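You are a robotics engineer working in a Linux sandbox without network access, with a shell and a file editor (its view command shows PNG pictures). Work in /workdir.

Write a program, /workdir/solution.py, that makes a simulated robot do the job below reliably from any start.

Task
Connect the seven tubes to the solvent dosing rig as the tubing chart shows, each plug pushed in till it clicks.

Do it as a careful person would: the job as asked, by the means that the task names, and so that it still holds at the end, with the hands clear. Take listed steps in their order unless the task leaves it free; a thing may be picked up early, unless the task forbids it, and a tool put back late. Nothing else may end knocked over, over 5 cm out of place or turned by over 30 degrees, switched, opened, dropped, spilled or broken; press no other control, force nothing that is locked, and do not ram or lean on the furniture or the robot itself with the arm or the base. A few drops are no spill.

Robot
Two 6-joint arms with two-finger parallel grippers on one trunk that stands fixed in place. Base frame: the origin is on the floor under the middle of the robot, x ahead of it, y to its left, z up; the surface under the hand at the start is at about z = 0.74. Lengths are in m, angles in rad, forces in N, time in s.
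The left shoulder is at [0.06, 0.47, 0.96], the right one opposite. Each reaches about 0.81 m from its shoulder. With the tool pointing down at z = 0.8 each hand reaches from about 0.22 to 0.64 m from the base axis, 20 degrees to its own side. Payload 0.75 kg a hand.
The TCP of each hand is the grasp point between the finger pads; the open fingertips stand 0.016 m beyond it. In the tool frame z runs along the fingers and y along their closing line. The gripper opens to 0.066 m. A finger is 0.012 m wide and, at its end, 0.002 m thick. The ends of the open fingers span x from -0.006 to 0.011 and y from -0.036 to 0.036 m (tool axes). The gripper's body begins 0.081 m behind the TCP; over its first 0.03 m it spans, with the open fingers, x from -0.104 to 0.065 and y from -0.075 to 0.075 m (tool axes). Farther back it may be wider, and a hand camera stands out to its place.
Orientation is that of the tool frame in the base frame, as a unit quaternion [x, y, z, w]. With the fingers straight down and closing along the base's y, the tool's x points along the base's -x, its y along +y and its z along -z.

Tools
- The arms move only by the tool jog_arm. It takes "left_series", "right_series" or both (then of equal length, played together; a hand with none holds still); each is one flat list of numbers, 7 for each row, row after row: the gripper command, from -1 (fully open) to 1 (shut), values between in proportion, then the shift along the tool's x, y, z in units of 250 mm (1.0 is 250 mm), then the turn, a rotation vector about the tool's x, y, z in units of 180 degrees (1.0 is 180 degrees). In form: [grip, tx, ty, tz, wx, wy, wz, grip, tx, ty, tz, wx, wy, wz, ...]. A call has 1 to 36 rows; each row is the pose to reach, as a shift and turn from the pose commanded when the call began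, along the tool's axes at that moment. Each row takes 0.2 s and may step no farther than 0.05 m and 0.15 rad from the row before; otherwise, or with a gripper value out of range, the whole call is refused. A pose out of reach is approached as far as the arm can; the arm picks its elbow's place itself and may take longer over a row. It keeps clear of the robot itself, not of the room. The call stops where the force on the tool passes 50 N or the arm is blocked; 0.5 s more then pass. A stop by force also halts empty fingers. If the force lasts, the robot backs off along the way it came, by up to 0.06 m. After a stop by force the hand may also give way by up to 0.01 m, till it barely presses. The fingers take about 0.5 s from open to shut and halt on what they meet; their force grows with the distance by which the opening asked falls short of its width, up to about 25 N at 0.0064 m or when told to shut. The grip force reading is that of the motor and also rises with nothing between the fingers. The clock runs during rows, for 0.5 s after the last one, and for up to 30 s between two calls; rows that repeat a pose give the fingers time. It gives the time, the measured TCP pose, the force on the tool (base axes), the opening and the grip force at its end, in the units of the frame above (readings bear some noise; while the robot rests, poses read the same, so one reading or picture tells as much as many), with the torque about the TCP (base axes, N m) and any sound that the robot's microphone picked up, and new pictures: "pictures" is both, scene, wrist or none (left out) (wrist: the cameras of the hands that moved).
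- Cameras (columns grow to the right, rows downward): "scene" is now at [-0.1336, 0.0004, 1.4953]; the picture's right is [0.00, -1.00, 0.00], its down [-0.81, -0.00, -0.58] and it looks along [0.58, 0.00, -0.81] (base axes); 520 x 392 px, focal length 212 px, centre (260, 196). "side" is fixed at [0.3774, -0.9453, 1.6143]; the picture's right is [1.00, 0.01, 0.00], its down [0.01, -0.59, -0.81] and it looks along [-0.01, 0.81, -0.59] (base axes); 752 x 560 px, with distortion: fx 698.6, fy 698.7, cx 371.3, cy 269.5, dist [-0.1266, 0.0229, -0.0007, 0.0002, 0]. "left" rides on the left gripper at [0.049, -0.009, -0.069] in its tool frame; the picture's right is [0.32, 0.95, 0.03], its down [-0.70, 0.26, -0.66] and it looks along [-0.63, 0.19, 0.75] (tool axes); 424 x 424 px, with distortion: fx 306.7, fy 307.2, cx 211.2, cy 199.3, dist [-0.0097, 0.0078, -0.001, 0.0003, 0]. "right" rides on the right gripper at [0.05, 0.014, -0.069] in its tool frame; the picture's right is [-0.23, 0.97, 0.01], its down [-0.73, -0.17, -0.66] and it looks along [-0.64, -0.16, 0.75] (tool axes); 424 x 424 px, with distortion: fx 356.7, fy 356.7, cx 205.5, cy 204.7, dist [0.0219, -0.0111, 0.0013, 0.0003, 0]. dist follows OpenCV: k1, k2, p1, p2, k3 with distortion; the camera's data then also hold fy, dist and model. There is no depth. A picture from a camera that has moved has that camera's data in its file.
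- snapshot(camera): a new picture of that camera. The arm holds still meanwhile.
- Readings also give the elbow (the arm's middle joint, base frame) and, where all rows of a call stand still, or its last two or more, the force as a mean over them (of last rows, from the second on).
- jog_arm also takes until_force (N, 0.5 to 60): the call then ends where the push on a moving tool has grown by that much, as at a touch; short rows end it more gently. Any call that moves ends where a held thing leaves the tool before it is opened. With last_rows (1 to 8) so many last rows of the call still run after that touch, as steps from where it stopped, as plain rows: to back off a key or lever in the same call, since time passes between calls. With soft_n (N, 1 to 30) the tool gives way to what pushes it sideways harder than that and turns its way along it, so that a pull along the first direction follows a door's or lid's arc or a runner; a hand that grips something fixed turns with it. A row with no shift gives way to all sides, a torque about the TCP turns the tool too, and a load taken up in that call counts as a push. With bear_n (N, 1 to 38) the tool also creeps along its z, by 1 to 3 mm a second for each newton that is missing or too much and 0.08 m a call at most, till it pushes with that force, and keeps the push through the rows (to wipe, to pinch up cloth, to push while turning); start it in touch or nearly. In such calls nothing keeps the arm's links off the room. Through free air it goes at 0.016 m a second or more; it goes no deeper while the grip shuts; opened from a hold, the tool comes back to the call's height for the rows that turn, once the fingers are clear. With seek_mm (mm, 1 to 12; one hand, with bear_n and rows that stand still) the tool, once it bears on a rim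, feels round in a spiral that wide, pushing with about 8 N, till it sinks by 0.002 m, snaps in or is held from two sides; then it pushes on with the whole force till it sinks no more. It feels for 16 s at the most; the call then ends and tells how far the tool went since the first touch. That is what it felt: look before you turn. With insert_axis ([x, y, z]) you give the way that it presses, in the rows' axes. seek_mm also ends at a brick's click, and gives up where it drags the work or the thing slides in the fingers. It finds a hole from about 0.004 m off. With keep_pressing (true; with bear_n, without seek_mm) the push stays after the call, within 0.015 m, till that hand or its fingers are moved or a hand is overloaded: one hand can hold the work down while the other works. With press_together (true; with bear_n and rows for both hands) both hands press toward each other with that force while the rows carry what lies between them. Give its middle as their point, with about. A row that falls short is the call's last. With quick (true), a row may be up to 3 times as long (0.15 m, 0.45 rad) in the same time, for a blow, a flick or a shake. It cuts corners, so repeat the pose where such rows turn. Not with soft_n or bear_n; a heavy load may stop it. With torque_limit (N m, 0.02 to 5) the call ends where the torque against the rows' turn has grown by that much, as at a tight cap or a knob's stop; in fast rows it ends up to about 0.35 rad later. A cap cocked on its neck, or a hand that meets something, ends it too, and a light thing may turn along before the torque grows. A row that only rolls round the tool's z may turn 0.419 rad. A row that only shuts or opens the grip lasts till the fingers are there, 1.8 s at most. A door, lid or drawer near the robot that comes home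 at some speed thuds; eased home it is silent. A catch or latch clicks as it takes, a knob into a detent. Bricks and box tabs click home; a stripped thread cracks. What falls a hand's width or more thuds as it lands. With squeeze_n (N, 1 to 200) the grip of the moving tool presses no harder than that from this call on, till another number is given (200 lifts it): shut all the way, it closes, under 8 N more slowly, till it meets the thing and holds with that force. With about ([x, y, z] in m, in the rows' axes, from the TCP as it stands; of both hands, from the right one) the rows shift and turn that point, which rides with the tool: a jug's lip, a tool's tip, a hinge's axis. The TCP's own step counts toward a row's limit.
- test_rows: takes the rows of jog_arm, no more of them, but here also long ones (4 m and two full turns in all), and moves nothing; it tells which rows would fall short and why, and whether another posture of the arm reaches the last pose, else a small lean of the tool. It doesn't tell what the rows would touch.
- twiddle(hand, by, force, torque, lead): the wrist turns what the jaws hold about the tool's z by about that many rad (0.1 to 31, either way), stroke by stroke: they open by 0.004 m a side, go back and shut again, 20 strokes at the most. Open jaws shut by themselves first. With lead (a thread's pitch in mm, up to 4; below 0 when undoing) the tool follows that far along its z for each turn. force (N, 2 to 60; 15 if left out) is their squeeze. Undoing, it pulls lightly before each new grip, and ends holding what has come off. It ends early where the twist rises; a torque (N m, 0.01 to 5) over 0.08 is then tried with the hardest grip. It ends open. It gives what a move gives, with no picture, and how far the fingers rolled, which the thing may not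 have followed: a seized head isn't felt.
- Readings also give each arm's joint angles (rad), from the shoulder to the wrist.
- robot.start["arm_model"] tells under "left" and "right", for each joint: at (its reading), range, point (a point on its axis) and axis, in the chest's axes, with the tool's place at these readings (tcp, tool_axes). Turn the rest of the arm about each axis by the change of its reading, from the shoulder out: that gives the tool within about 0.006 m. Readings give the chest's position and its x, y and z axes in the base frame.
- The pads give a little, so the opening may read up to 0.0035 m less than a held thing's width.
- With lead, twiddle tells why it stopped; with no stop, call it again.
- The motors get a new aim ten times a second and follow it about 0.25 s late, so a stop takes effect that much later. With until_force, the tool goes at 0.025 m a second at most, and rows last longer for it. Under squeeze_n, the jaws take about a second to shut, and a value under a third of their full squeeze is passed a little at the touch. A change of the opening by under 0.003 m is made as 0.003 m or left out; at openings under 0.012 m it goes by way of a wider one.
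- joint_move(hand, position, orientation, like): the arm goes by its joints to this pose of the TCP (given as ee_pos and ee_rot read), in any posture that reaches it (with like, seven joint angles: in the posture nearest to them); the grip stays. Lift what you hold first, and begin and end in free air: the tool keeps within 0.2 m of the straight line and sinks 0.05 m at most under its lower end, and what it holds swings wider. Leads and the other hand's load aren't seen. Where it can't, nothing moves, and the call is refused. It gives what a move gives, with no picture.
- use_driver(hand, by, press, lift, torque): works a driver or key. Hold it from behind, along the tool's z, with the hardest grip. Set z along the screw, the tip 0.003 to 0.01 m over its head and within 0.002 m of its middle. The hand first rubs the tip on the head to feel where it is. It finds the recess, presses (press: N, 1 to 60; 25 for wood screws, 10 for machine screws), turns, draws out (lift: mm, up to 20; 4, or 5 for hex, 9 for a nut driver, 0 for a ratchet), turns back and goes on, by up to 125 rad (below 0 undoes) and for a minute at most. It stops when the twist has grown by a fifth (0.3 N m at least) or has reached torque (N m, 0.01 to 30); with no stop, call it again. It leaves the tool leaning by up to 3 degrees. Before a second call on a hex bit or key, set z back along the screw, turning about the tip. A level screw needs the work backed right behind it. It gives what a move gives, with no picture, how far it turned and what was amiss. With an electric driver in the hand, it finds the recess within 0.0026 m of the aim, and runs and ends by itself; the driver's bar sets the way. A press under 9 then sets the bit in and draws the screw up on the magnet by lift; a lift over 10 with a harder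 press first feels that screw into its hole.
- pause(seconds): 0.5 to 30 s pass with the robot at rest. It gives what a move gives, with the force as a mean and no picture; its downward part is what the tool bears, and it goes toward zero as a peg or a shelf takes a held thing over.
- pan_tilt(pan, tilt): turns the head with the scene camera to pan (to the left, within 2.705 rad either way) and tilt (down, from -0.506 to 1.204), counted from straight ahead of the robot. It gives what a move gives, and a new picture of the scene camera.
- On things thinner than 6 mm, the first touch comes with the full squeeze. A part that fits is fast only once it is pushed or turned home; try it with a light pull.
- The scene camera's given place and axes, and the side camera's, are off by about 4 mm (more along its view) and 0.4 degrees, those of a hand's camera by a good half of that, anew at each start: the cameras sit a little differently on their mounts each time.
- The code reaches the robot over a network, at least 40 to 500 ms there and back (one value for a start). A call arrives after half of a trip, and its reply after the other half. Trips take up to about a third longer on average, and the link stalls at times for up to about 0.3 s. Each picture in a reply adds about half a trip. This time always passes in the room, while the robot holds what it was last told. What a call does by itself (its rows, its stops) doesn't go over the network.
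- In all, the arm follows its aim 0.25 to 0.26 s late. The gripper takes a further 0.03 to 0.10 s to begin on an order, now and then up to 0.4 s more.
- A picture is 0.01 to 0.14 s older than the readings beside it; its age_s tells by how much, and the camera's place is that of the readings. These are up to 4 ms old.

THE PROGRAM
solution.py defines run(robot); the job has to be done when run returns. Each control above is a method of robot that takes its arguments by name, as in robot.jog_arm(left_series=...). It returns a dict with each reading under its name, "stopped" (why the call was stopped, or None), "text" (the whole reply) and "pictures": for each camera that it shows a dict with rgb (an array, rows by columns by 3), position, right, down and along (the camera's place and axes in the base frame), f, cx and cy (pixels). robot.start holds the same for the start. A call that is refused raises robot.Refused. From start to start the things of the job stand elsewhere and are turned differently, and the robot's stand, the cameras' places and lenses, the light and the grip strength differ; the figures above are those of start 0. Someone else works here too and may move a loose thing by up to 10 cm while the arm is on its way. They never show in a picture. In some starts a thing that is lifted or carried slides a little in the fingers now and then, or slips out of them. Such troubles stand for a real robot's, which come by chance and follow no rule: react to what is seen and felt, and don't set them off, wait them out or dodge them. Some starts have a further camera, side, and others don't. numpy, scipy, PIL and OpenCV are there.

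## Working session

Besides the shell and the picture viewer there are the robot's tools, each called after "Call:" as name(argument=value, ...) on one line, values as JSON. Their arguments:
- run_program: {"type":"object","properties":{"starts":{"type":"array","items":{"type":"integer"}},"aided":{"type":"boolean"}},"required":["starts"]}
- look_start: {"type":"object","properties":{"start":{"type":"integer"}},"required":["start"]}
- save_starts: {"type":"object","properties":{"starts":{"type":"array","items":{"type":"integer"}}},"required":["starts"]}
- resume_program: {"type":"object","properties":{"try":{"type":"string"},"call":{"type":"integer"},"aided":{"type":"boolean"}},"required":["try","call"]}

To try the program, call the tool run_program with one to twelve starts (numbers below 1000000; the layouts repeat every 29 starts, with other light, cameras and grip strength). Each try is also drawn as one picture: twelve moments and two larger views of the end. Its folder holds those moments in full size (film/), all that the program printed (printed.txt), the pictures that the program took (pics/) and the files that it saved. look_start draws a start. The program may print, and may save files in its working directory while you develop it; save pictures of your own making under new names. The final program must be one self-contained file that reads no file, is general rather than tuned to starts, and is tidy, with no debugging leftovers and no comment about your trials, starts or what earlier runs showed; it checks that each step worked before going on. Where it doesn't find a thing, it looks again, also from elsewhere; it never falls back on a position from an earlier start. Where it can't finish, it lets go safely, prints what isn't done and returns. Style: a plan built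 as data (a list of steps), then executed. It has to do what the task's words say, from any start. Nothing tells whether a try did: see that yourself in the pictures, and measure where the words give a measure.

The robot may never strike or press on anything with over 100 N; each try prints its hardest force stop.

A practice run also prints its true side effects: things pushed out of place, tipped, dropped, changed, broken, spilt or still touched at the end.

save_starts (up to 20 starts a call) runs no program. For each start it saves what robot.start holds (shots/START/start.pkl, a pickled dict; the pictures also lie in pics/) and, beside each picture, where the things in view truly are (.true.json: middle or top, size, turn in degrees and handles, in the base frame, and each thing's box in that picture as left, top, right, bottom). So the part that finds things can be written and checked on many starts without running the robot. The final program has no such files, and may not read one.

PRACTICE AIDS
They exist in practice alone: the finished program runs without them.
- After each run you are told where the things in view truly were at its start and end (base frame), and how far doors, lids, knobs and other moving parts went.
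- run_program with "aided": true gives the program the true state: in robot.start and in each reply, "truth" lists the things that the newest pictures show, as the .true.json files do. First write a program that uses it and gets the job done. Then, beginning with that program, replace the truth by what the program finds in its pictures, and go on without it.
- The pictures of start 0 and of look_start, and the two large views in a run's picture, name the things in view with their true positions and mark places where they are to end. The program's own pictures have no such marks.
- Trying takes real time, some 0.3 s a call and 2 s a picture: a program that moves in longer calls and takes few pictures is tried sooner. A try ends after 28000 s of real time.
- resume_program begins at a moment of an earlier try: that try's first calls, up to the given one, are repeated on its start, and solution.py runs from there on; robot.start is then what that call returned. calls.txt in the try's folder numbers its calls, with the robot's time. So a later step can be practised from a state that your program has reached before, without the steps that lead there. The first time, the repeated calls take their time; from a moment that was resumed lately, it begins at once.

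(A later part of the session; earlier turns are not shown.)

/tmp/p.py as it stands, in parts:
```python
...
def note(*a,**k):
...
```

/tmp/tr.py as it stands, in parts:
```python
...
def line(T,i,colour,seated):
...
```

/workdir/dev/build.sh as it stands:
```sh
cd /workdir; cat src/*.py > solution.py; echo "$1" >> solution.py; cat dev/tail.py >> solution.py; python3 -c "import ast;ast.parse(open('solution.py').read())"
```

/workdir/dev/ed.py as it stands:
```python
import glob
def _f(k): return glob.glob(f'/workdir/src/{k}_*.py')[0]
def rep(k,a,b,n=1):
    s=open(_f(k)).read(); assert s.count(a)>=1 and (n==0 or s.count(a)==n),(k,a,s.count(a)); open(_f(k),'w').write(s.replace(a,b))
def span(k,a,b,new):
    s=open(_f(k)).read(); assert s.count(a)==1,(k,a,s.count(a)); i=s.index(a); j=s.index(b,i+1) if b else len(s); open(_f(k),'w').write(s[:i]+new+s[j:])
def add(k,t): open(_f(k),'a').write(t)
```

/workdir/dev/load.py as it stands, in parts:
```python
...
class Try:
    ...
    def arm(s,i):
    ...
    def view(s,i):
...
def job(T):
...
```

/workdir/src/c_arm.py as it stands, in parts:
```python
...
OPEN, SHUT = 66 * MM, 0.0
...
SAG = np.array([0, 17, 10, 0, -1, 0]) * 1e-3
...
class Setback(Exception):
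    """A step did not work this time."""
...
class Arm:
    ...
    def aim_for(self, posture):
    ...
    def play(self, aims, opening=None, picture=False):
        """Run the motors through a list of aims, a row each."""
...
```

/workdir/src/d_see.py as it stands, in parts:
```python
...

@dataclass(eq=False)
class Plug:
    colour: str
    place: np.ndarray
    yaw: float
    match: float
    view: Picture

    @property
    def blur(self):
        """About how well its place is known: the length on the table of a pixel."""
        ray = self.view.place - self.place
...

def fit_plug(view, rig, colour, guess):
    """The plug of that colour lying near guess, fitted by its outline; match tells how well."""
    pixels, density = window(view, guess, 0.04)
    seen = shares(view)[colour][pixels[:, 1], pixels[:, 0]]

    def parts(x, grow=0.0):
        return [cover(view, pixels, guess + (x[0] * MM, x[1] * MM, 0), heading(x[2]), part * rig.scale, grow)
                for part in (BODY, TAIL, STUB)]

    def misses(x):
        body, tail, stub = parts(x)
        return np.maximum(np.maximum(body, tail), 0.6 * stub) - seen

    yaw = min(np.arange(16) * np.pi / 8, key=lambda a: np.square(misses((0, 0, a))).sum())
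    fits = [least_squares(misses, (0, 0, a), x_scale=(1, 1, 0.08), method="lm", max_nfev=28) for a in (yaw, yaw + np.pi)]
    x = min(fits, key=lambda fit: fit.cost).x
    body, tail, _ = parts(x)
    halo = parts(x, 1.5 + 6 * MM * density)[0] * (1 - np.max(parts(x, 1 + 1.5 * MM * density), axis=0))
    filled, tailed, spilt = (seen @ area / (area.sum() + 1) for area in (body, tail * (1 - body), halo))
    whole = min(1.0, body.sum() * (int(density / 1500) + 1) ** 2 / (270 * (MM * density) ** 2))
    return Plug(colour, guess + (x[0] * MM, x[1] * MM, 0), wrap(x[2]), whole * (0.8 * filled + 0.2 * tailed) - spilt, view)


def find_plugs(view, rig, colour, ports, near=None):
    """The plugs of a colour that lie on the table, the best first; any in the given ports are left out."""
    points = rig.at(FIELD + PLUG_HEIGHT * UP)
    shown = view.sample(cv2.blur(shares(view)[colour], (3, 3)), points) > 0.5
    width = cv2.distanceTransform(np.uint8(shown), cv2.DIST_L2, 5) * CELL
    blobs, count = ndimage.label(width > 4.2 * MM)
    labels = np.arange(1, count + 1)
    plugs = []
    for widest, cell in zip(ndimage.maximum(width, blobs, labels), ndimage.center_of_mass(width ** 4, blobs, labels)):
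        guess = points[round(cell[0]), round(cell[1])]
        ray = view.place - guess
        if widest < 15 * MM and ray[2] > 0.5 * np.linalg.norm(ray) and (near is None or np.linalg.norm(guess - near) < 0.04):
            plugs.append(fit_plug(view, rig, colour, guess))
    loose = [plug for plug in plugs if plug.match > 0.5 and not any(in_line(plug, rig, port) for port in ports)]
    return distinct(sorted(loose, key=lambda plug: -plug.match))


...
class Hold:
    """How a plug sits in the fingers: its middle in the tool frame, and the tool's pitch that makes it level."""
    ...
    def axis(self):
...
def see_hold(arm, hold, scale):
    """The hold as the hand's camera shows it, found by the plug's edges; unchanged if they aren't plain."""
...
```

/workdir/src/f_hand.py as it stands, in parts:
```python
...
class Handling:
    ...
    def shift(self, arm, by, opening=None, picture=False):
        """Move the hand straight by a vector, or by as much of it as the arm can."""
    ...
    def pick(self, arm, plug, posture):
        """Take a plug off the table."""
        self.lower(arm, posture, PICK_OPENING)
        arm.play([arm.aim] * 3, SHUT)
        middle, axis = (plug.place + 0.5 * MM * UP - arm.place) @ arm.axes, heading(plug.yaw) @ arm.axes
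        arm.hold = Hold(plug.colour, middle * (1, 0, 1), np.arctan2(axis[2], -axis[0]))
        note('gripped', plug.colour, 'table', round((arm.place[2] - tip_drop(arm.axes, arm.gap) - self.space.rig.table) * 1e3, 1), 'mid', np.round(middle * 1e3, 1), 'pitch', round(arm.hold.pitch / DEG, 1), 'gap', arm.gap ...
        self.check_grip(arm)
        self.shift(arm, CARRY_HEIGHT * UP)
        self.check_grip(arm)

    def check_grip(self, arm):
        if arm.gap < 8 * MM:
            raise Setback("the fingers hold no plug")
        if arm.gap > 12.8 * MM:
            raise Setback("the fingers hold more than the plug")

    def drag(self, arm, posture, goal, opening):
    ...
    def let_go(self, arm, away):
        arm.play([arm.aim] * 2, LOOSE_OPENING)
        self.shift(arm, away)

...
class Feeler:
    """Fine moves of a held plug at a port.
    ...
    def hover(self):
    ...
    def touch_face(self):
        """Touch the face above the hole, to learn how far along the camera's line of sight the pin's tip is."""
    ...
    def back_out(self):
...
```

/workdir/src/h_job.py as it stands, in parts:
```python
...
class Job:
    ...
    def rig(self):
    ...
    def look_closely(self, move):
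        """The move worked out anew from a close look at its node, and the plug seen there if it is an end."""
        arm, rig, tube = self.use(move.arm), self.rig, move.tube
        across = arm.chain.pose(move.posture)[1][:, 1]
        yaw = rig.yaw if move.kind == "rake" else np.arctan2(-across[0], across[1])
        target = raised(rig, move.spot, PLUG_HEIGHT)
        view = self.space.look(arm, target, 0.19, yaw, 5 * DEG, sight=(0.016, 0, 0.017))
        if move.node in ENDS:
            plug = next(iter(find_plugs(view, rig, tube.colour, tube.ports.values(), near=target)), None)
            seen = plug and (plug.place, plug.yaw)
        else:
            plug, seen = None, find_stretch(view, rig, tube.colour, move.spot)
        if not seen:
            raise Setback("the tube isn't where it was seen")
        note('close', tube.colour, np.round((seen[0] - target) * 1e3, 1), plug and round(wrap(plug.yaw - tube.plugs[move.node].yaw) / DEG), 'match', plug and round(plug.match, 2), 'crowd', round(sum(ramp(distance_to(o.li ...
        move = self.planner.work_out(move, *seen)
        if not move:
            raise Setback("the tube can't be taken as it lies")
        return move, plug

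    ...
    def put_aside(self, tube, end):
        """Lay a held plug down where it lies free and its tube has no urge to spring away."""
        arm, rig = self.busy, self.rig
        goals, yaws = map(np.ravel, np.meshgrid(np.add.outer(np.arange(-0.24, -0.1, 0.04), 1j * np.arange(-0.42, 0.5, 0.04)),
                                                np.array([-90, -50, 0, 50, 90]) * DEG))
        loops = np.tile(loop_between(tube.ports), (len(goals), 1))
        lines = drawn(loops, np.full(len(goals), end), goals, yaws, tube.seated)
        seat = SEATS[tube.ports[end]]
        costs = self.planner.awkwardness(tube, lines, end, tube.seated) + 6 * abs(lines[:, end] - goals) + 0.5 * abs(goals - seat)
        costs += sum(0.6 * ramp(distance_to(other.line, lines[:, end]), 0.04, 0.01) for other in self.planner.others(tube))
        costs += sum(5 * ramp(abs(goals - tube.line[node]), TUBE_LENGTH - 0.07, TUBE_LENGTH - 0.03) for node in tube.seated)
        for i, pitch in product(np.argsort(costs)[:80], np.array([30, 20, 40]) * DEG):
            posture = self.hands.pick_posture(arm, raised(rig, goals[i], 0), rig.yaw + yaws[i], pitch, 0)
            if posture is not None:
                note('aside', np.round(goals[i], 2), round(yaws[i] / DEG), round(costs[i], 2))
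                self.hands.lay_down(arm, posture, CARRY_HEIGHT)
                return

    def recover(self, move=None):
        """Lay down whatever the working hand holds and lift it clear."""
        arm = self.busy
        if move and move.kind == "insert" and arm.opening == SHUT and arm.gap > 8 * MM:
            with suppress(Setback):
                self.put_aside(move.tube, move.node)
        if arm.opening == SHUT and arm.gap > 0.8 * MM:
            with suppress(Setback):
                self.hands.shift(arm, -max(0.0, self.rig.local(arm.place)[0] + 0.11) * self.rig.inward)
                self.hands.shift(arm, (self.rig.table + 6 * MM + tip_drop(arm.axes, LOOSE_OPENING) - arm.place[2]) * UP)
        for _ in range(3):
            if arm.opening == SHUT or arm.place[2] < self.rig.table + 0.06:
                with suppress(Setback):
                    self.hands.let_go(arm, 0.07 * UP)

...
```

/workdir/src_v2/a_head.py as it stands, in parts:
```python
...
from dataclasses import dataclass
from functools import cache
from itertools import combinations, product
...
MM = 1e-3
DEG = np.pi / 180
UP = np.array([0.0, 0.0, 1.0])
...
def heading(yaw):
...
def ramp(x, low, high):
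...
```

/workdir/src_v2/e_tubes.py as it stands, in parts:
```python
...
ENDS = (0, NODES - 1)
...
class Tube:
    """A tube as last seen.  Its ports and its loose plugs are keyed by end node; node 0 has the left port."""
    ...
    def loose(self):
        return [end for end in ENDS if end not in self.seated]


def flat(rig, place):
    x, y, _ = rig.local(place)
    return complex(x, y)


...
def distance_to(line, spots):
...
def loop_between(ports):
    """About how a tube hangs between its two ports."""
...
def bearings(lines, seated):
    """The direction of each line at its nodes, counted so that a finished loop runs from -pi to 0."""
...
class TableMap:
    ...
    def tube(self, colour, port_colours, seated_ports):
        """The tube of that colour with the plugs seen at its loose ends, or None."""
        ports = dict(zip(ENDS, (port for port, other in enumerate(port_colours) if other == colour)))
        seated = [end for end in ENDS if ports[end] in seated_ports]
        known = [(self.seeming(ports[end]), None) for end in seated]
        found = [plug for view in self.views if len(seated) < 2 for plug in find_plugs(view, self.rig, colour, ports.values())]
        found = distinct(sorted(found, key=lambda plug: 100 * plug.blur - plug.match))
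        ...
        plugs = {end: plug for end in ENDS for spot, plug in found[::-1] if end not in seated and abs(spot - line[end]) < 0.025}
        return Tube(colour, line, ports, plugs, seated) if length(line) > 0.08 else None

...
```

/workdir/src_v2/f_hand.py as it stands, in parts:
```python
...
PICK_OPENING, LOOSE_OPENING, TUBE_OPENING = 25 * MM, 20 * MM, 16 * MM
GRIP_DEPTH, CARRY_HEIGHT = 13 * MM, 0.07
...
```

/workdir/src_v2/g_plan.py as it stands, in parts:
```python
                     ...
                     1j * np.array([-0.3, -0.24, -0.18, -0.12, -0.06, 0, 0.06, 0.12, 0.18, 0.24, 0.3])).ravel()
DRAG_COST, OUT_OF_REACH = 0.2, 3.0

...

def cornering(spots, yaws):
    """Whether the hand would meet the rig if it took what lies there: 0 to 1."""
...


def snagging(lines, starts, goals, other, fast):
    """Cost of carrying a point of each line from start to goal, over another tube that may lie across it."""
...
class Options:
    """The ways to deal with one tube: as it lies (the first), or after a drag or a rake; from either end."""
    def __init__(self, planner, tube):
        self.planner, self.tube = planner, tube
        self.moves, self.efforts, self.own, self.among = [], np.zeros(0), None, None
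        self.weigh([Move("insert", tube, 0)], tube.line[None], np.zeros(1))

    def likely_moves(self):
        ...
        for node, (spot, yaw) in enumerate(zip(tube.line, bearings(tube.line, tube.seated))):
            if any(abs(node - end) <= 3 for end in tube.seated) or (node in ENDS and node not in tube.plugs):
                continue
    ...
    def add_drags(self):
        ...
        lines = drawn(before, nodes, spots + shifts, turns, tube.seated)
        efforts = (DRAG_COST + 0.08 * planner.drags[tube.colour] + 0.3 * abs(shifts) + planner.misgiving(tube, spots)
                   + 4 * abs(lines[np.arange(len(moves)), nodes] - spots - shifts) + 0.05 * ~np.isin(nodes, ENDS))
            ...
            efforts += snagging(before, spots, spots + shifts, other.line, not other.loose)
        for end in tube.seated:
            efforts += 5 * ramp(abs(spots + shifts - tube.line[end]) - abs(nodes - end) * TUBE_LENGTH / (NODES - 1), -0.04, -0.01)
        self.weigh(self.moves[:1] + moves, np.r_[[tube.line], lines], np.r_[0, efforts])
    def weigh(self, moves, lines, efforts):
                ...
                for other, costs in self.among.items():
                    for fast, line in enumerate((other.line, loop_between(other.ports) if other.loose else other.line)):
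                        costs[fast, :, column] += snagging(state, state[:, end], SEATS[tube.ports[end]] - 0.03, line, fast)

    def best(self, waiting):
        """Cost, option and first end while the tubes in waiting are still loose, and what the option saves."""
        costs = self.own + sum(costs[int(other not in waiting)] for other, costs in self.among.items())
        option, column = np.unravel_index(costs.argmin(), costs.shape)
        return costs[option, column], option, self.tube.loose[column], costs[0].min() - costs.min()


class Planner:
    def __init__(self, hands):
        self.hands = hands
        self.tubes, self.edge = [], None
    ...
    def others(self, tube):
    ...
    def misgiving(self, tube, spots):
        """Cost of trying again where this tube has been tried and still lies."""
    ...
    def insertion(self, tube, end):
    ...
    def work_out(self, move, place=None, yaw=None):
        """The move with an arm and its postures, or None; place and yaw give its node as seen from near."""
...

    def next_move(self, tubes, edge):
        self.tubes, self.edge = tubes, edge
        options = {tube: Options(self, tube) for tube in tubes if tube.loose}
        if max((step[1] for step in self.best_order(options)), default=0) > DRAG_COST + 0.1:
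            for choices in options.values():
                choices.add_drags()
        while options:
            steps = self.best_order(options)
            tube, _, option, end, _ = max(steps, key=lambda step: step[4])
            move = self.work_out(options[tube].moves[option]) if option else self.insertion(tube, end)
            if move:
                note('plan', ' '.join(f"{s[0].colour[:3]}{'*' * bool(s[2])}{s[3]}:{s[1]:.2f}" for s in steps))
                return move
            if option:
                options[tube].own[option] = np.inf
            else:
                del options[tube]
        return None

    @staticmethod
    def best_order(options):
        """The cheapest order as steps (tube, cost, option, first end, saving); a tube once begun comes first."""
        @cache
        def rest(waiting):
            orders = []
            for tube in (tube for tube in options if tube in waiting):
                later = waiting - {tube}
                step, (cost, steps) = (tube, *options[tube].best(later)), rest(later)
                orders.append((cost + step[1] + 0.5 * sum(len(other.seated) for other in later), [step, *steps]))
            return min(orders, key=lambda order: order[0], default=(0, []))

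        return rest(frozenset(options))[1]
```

```bash
cd /workdir && cat > /tmp/e.py <<'E'
exec(open('/workdir/dev/ed.py').read())
rep('d','def fit_plug(view, rig, colour, guess):','def fit_plug(view, rig, colour, guess, likely_axis):')
rep('d','x = min(fits, key=lambda fit: fit.cost).x','x = min(fits, key=lambda fit: fit.cost * (1 - 0.15 * heading(fit.x[2]) @ likely_axis)).x')
rep('d','def find_plugs(view, rig, colour, ports, near=None):','def find_plugs(view, rig, colour, ports, near=None, likely_axis=UP):')
rep('d','fit_plug(view, rig, colour, guess))','fit_plug(view, rig, colour, guess, likely_axis))')
rep('e','''        return Tube(colour, line, ports, plugs, seated) if''','''        for end, plug in plugs.items():
            outward = self.rig.yaw + bearings(line, seated)[end] + np.pi * (end == 0)
            plug.yaw += np.pi * (np.cos(plug.yaw - outward) < -0.5)
        return Tube(colour, line, ports, plugs, seated) if''')
rep('h','''find_plugs(view, rig, tube.colour, tube.ports.values(), near=target)), None)''','''find_plugs(view, rig, tube.colour, tube.ports.values(), target, heading(tube.plugs[move.node].yaw))), None)''')
rep('f','''        arm.hold = Hold(plug.colour, middle * (1, 0, 1), np.arctan2(axis[2], -axis[0]))
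''','')
rep('f',"'pitch', round(arm.hold.pitch / DEG, 1), 'gap'","'pitch', round(np.arctan2(axis[2], -axis[0]) / DEG, 1), 'gap'")
rep('f','''        self.check_grip(arm)
        self.shift(arm, CARRY_HEIGHT * UP)''','''        self.check_grip(arm)
        if arm.gap > 12.8 * MM * self.space.rig.scale:
            raise Setback("the fingers hold more than the plug")
        arm.hold = Hold(plug.colour, middle * (1, 0, 1), np.arctan2(axis[2], -axis[0]))
        self.shift(arm, CARRY_HEIGHT * UP)''')
rep('f','''        if arm.gap > 12.8 * MM:
            raise Setback("the fingers hold more than the plug")
''','')
rep('f','''        arm.play([arm.aim] * 2, LOOSE_OPENING)
''','''        arm.hold = None
        arm.play([arm.aim] * 2, LOOSE_OPENING)
''')
rep('h','''if move and move.kind == "insert" and arm.opening == SHUT and arm.gap > 8 * MM:''','''if move and arm.hold and arm.gap > 8 * MM:''')
rep('h','''np.array([30, 20, 40]) * DEG):
            posture''','''np.clip(arm.hold.pitch, [5 * DEG, 25 * DEG], [45 * DEG, 35 * DEG])):
            posture''')
# planner
rep('g','DRAG_COST, OUT_OF_REACH = 0.2, 3.0','DRAG_COST, EARLY_COST, OUT_OF_REACH = 0.25, 0.25, 3.0')
rep('g','''        self.moves, self.efforts, self.own, self.among = [], np.zeros(0), None, None
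''','''        self.moves, self.own, self.among = [], None, None
        self.in_way, self.early = {}, np.zeros(1)
''')
span('g','        efforts = (DRAG_COST','        for end in tube.seated:\n            efforts','''        inner = np.min([abs(nodes - end) for end in tube.loose], axis=0)
        efforts = (DRAG_COST + 0.1 * planner.drags[tube.colour] + 0.3 * abs(shifts) + 0.6 * abs(shifts.real) + 0.05 * np.minimum(inner, 5)
                   + 4 * abs(lines[np.arange(len(moves)), nodes] - spots - shifts) + planner.misgiving(tube, spots))
        pinch = np.array([0.2 if move.kind == "rake" else 0.4 if move.node in ENDS else 1.2 for move in moves])
        early = np.full(len(moves), EARLY_COST)
        for other in planner.others(tube):
            now = pinch * (1 + len(other.seated)) * ramp(distance_to(other.line, spots), 0.02, 0.009)
            now += snagging(before, spots, spots + shifts, other.line, False)
            then = (0.6 + 2 * pinch) * ramp(distance_to(other.loop, spots), 0.035, 0.012)
            then += snagging(before, spots, spots + shifts, other.loop, True)
            self.in_way[other] = np.c_[[0, 0], [now, then]]
            early += now if other.loose else then
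            early += sum(0.5 * ramp(abs(lines - other.line[end]).min(1), 0.035, 0.018) for end in other.loose)
        self.early = np.r_[0, early]
''')
rep('g','(other.line, loop_between(other.ports) if other.loose else other.line)','(other.line, other.loop)')
span('g','    def best(self, waiting)','\n\nclass Planner','''    def best(self, waiting):
        """The best step for this tube while the tubes in waiting are still loose."""
        late = sum(costs[int(other not in waiting)] for other, costs in self.in_way.items())
        costs = self.own + sum(costs[int(other not in waiting)] for other, costs in self.among.items())
        costs = costs + np.minimum(self.early, late)[:, None]
        option, column = np.unravel_index(costs.argmin(), costs.shape)
        return Step(self.tube, costs[option, column], option, self.tube.loose[column], (self.early < late)[option])
''')
rep('g','''def cornering(''','''@dataclass
class Step:
    """A tube's turn in the plan: which option and end it begins with, and whether its drag can't wait till then."""
    tube: Tube
    cost: float
    option: int
    end: int
    early: bool


def cornering(''')
span('g','    def next_move','ZZZ' if 0 else '','''    def next_move(self, tubes, edge):
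        self.tubes, self.edge = tubes, edge
        options = {tube: Options(self, tube) for tube in tubes if tube.loose}
        if any(step.cost > DRAG_COST + 0.1 for step in self.best_order(options)):
            for choices in options.values():
                choices.add_drags()
        while options:
            steps = self.best_order(options)
            step = max(steps, key=lambda step: step.early or self.begun(step.tube))
            choices = options[step.tube]
            move = self.work_out(choices.moves[step.option]) if step.option else self.insertion(step.tube, step.end)
            if move:
                note('plan', ' '.join(f"{s.tube.colour[:3]}{'*' * bool(s.option)}{'!' * bool(s.early)}{s.end}:{s.cost:.2f}" for s in steps))
                return move
            if step.option:
                choices.own[step.option] = np.inf
            else:
                del options[step.tube]
        return None

    def begun(self, tube):
        return 0.5 * len(tube.seated)

    def best_order(self, options):
        """The cheapest order of steps; it pays to go on with a tube that is half done or was just moved."""
        latest = self.tried[-1][0] if self.tried else None

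        @cache
        def rest(waiting):
            orders = []
            for tube in (tube for tube in options if tube in waiting):
                later = waiting - {tube}
                step, (cost, steps) = options[tube].best(later), rest(later)
                delay = sum(0.3 * len(other.seated) + 0.03 * (other.colour == latest) for other in later)
                orders.append((cost + step.cost + delay, [step, *steps]))
            return min(orders, key=lambda order: order[0], default=(0, []))

        return rest(frozenset(options))[1]
''')
rep('g','''step.early or self.begun(step.tube))''','''step.early)''')
rep('g','''    def begun(self, tube):
        return 0.5 * len(tube.seated)

''','')
rep('g','if any(abs(node - end) <= 3 for end in tube.seated)','if any(abs(node - end) <= 6 for end in tube.seated)')
rep('e','''        return [end for end in ENDS if end not in self.seated]
''','''        return [end for end in ENDS if end not in self.seated]

    @cached_property
    def loop(self):
        """Its line once both ends are in."""
        return loop_between(self.ports) if self.loose else self.line
''')
rep('a','from functools import cache','from functools import cache, cached_property')
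E
python3 /tmp/e.py; grep -h ' cal ' runs/01[12]*/out.txt | awk 'NR%2==0' | sed 's/.*\] [0-9] //' | cut -c1-40 | tr '\n' ' '; python3 /tmp/p.py 0 2 4 6 15 23 26 27
```

```text
[ 0.5114  0.1183  0.7839 -0.018   1.0362 [ 0.5629  0.0862  0.7767 -0.0765  1.0497 [ 0.5317  0.1311  0.7911 -0.0094  1.0562 [0.5617 0.1406 0.7956 0.015  1.0354] [-0 [ 0.5698  0.0802  0.7853 -0.0918  1.0249 [0.546  0.1557 0.7754 0.0577 1.0404] [-0 [ 0.5702  0.114   0.7741 -0.0679  0.9999 [0.5409 0.1607 0.7729 0.0332 0.993 ] [ 0 [ 0.5115  0.1172  0.7835 -0.0191  1.0366 [0.561  0.1408 0.795  0.0175 1.0349] [-0 [0.5461 0.1544 0.7761 0.0545 1.0396] [-0 [ 0.5706  0.1142  0.7744 -0.068   0.9994 == 0 2.6 [('pur', 1)]
[drag yel5l -0.09-0.06j 10s] 
plan yel0:0.02 red0:0.05 blu*0:0.62 gre*0:0.33 pur*15:0.35 ora0:0.09 bla*15:0.45
 yel0l yel15l red0l red15l [drag blu12r -0.14-0.18j 1s] blu0l blu15r [drag gre15r 0.00-0.06j 1s] gre0l gre15r [drag pur15r 0.00-0.12j 1s] pur15r pur0l ora0l ora15l [drag bla14r 0.00-0.24j 0s] bla15r bla0l
== 2 4.6 [('gre', 1), ('bla', 1)]

plan pur0:0.32 bla*15:0.33 blu*15:1.41 yel*15:0.41 red*15:0.37 gre*0:0.58 ora*0:0.40
 pur0l pur15r [drag bla0l 0.00+0.12j 1s] bla15l bla0l [rake blu14r -0.08 1s] [rake blu1l -0.07 2s] [drag blu0l -0.04+0.00j 2s] [drag blu15r -0.04-0.06j 3s] blu0l blu15r [drag yel0l -0.09+0.24j 1s] yel15l yel0l [drag red0l 0.00+0.24j 1s] red15l red0l [drag gre15l 0.10-0.12j 1s] gre0l gre15l [drag ora0l 0.04+0.18j 0s] ora0l ora15l
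== 4 3.9 []
[drag bla14r 0.00-0.18j 9s] [drag yel0l -0.09+0.06j 3s] 
plan yel15:0.15 red0:0.03 bla0:0.05 gre0:0.06 blu*0:1.33 pur15:0.07 ora0:0.08
 yel15l yel0l red0l red15l bla0l bla15r gre0l gre15r [drag blu15r -0.04-0.12j 1s] [drag blu0l -0.04+0.00j 2s] blu0l blu15r pur15r pur0l ora0l ora15l
== 6 2.9 []
[rake bla1l -0.08 8s] 
plan bla0:0.10 blu*0:1.70 pur15:0.19 gre0:0.07 yel*15:0.45 red*15:0.36 ora15:0.18
 bla0l bla15r [rake blu1l -0.08 1s] blu0l [rake blu14r -0.06 1s] [drag blu15r 0.00-0.06j 2s] blu15r pur15r pur0l gre0l gre15r [drag yel1l -0.04+0.18j 1s] yel15l yel0l [drag red0l 0.00+0.18j 0s] red15l red0l ora15l ora0l
== 15 2.8 [('ora', 1)]
[drag yel14r -0.14-0.30j 6s] 
plan bla0:1.38 blu*15:1.40 gre0:0.30 yel*15:2.84 red*15:0.35 pur15:0.06 ora*0:0.45
 bla0l [rake bla13r -0.09 1s] [rake blu14r -0.07 2s] yel0l yel15l bla15r [drag red0l 0.00+0.18j 1s] red15l red0l [drag blu15r 0.00-0.18j 1s] blu0l blu15r [drag gre15r 0.00-0.12j 1s] gre0l gre15r pur15r pur0l [drag ora0l 0.10+0.24j 0s] ora0l ora15l
== 23 3.1 [('gre', 1), ('blu', 1), ('bla', 1)]

plan bla0:0.33 gre15:0.10 blu*15:1.40 yel*15:0.53 red*15:0.37 ora*15:1.42 pur*15:0.55
 bla0l bla15r gre15r gre0l [rake blu14r -0.09 1s] blu15r [rake blu1l -0.09 1s] blu0l [drag yel1l -0.04+0.30j 1s] yel15l yel0l [drag red0l 0.00+0.24j 1s] red15l red0l [drag ora0l 0.04+0.00j 0s] [drag ora10r -0.04+0.06j 1s] ora15l ora0l [drag pur11l 0.00-0.06j 0s] pur15r pur0l
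== 26 4.1 [('ora', 1), ('gre', 1)]
[rake bla14r -0.05 7s] [drag bla14r -0.14-0.18j 2s] 
plan bla0:0.30 gre0:0.06 yel*15:1.56 blu*0:1.38 red*15:0.40 pur15:0.08 ora0:0.21
 bla0r bla15r gre0l gre15r [drag yel3l -0.14+0.18j 1s] [drag yel1l -0.04+0.12j 2s] yel15l yel0l [rake blu14r -0.07 1s] [drag blu15r -0.04+0.00j 1s] [drag red0l -0.04+0.18j 1s] red15l red0l [drag blu11r -0.14-0.12j 1s] blu15r blu0l pur15r pur0l ora0l ora15l
== 27 2.8 [('gre', 0), ('pur', 1)]
[rake yel2l -0.09 7s] [drag yel0l -0.14+0.24j 2s] 
plan yel15:0.07 red*15:0.52 ora*15:0.47 bla*0:0.63 blu*0:0.50 gre*0:0.37 pur15:0.07
 yel15l yel0l [rake red14l -0.08 2s] red0l red15l [drag ora0l 0.04+0.30j 1s] ora15l ora0l [drag bla14r -0.14-0.18j 1s] bla0l bla15r [drag blu12r -0.04-0.12j 1s] blu0l blu15r [drag gre15r -0.04-0.12j 0s] gre0l gre15r pur15r pur0l
```

View /workdir/v/a.png

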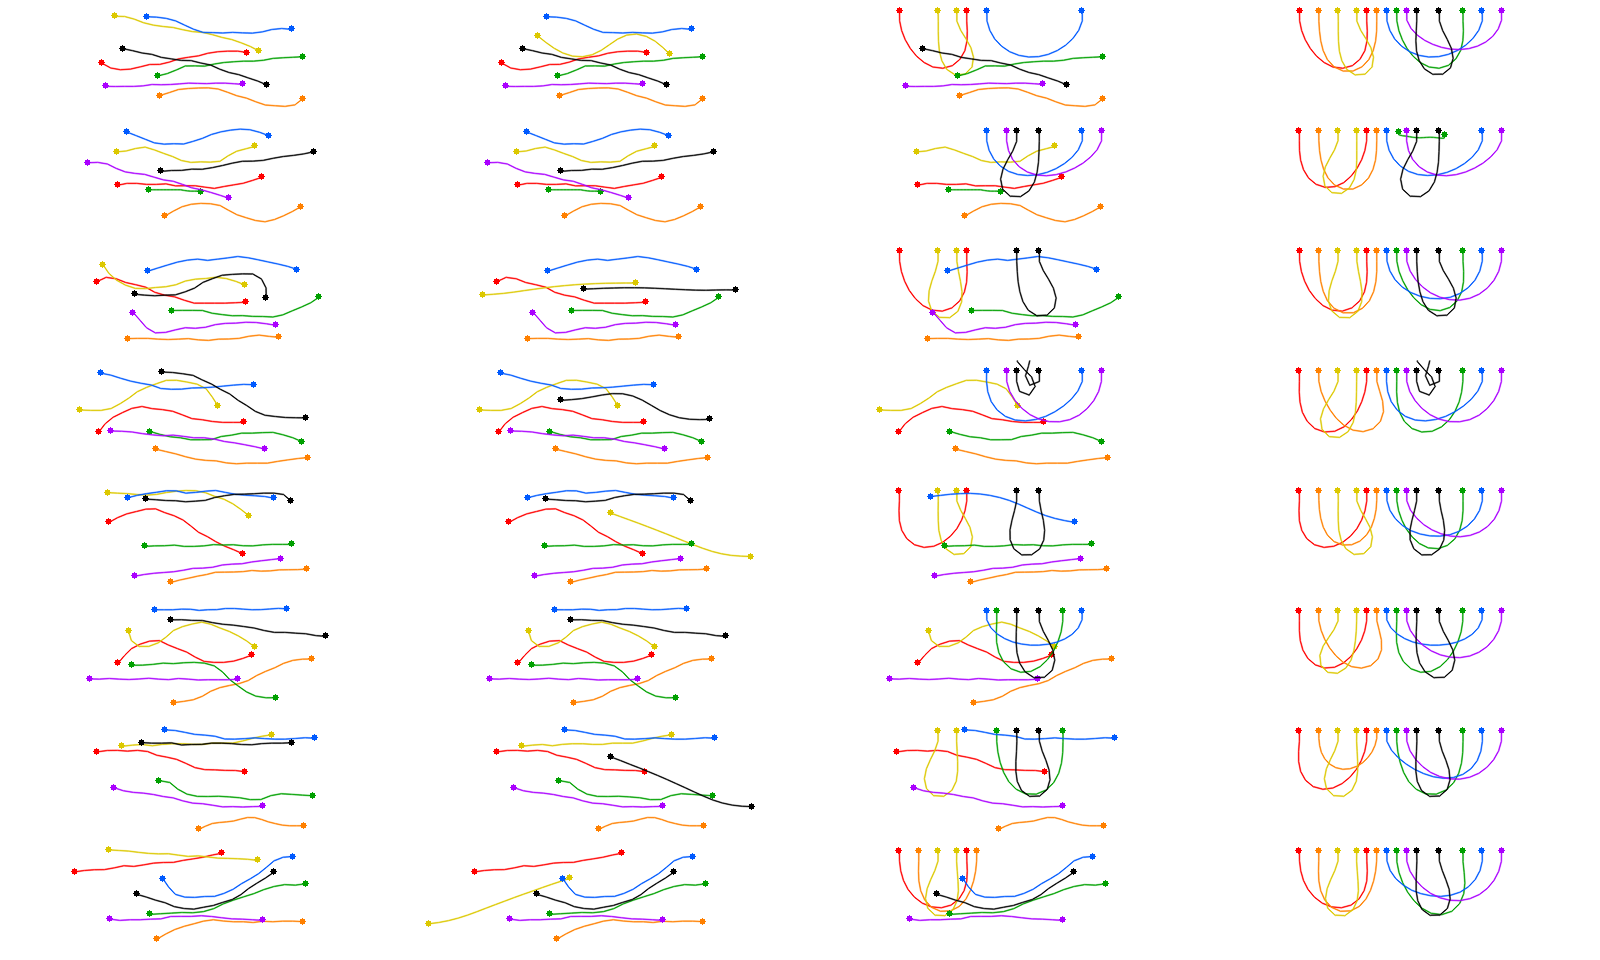

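```bash
cd /workdir && cat > /tmp/e.py <<'E'
exec(open('/workdir/dev/ed.py').read())
rep('g','step = max(steps, key=lambda step: step.early)','step = max(steps, key=lambda step: step.early or (step.option > 0 and step.cost > 1))')
rep('f','12.8 * MM * self','12.3 * MM * self')
E
python3 /tmp/e.py; python3 /tmp/p.py 15 26 | cut -c1-420; cat > /tmp/t.py <<'E'
exec(open('/workdir/dev/load.py').read())
T=Try('012_start23'); J=job(T)
def note(*a,**k): print(*a)
i,_,n=[n for n in T.notes if n[1]=='drawn' and n[0]>327][0]; v=T.view(i); a=T.sp.arms[0]; t=time.time()
a.hold=see_hold(a,Hold(**n['hold']),T.rig.scale); print(time.time()-t); a.aim=a.aim_for(a.posture); a.opening=SHUT
def play(aims,opening=None,picture=False): a.aim=aims[-1]; a.q=a.aim+SAG
a.play=play
F=Feeler(J.hands,a,3); F.hover(); F.touch_face(); F.back_out(); F.hover()
E
python3 /tmp/t.py; bash dev/build.sh "MOST_ROUNDS=32"
```

```text
== 15 2.7 [('ora', 1)]
[drag yel14r -0.14-0.30j 6s] [rake blu14r -0.07 2s] [drag yel2r -0.14+0.06j 2s] [drag yel2l 0.00+0.18j 2s] 
plan bla0:1.48 gre15:0.05 blu*15:0.60 yel*15:0.70 red*15:0.35 pur15:0.06 ora*0:0.45
 bla0l [rake bla13r -0.09 2s] bla15r gre15r gre0l [rake blu1l -0.08 1s] blu15r blu0l [drag yel0l 0.00+0.24j 1s] yel15l yel0l [drag red0l 0.00+0.18j 1s] red15l red0l pur15r pur0l [drag ora0l 0.10+0.24j 0s] ora0l ora15l
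== 26 4.3 [('ora', 1), ('gre', 1)]
[rake bla14r -0.05 5s] [rake yel1l -0.05 3s] [rake blu14r -0.07 3s] [rake blu1l -0.09 2s] 
plan blu15:0.17 gre0:0.06 yel*15:0.62 red*15:0.40 bla*15:0.91 pur15:0.08 ora0:0.21
 blu15r blu0l gre0l gre15r [drag yel1l -0.14+0.30j 1s] yel15l yel0l [drag red0l -0.09+0.18j 1s] red15l red0l [drag bla9l -0.14-0.06j 1s] [drag bla13r -0.09+0.00j 3s] pur15r pur0l bla15r bla0l ora0l ora15l
held yellow [-2.7 -3.6] pitch 48.2 score 1.11 0.0112
0.20701050758361816
  lined [-4.  0.  9.]Traceback (most recent call last):
  File "/tmp/t.py", line 8, in <module>
    F=Feeler(J.hands,a,3); F.hover(); F.touch_face(); F.back_out(); F.hover()
                                      ~~~~~~~~~~~~^^
  File "/workdir/src/f_hand.py", line 244, in touch_face
    self.tip += sight / (sight @ self.arm.hold.axis) * (1.0 * MM - self.probe((0, 9 * MM), sweep=False))
                                                                   ~~~~~~~~~~^^^^^^^^^^^^^^^^^^^^^^^^^^
  File "/workdir/src/f_hand.py", line 267, in probe
    note(' probe', np.round(np.array(offset) * 1e3, 1), sweep, np.round(self.pin() * 1e3, 1), self.arm.reply[self.arm.name + '_wrist_force'], self.arm.gap, pin=self.pin())
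                                                                                              ~~~~~~~~~~~~~~^^^^^^^^^^^^^^^^^^^^^^^^^^^^^^^^
KeyError: 'left_wrist_force'
```

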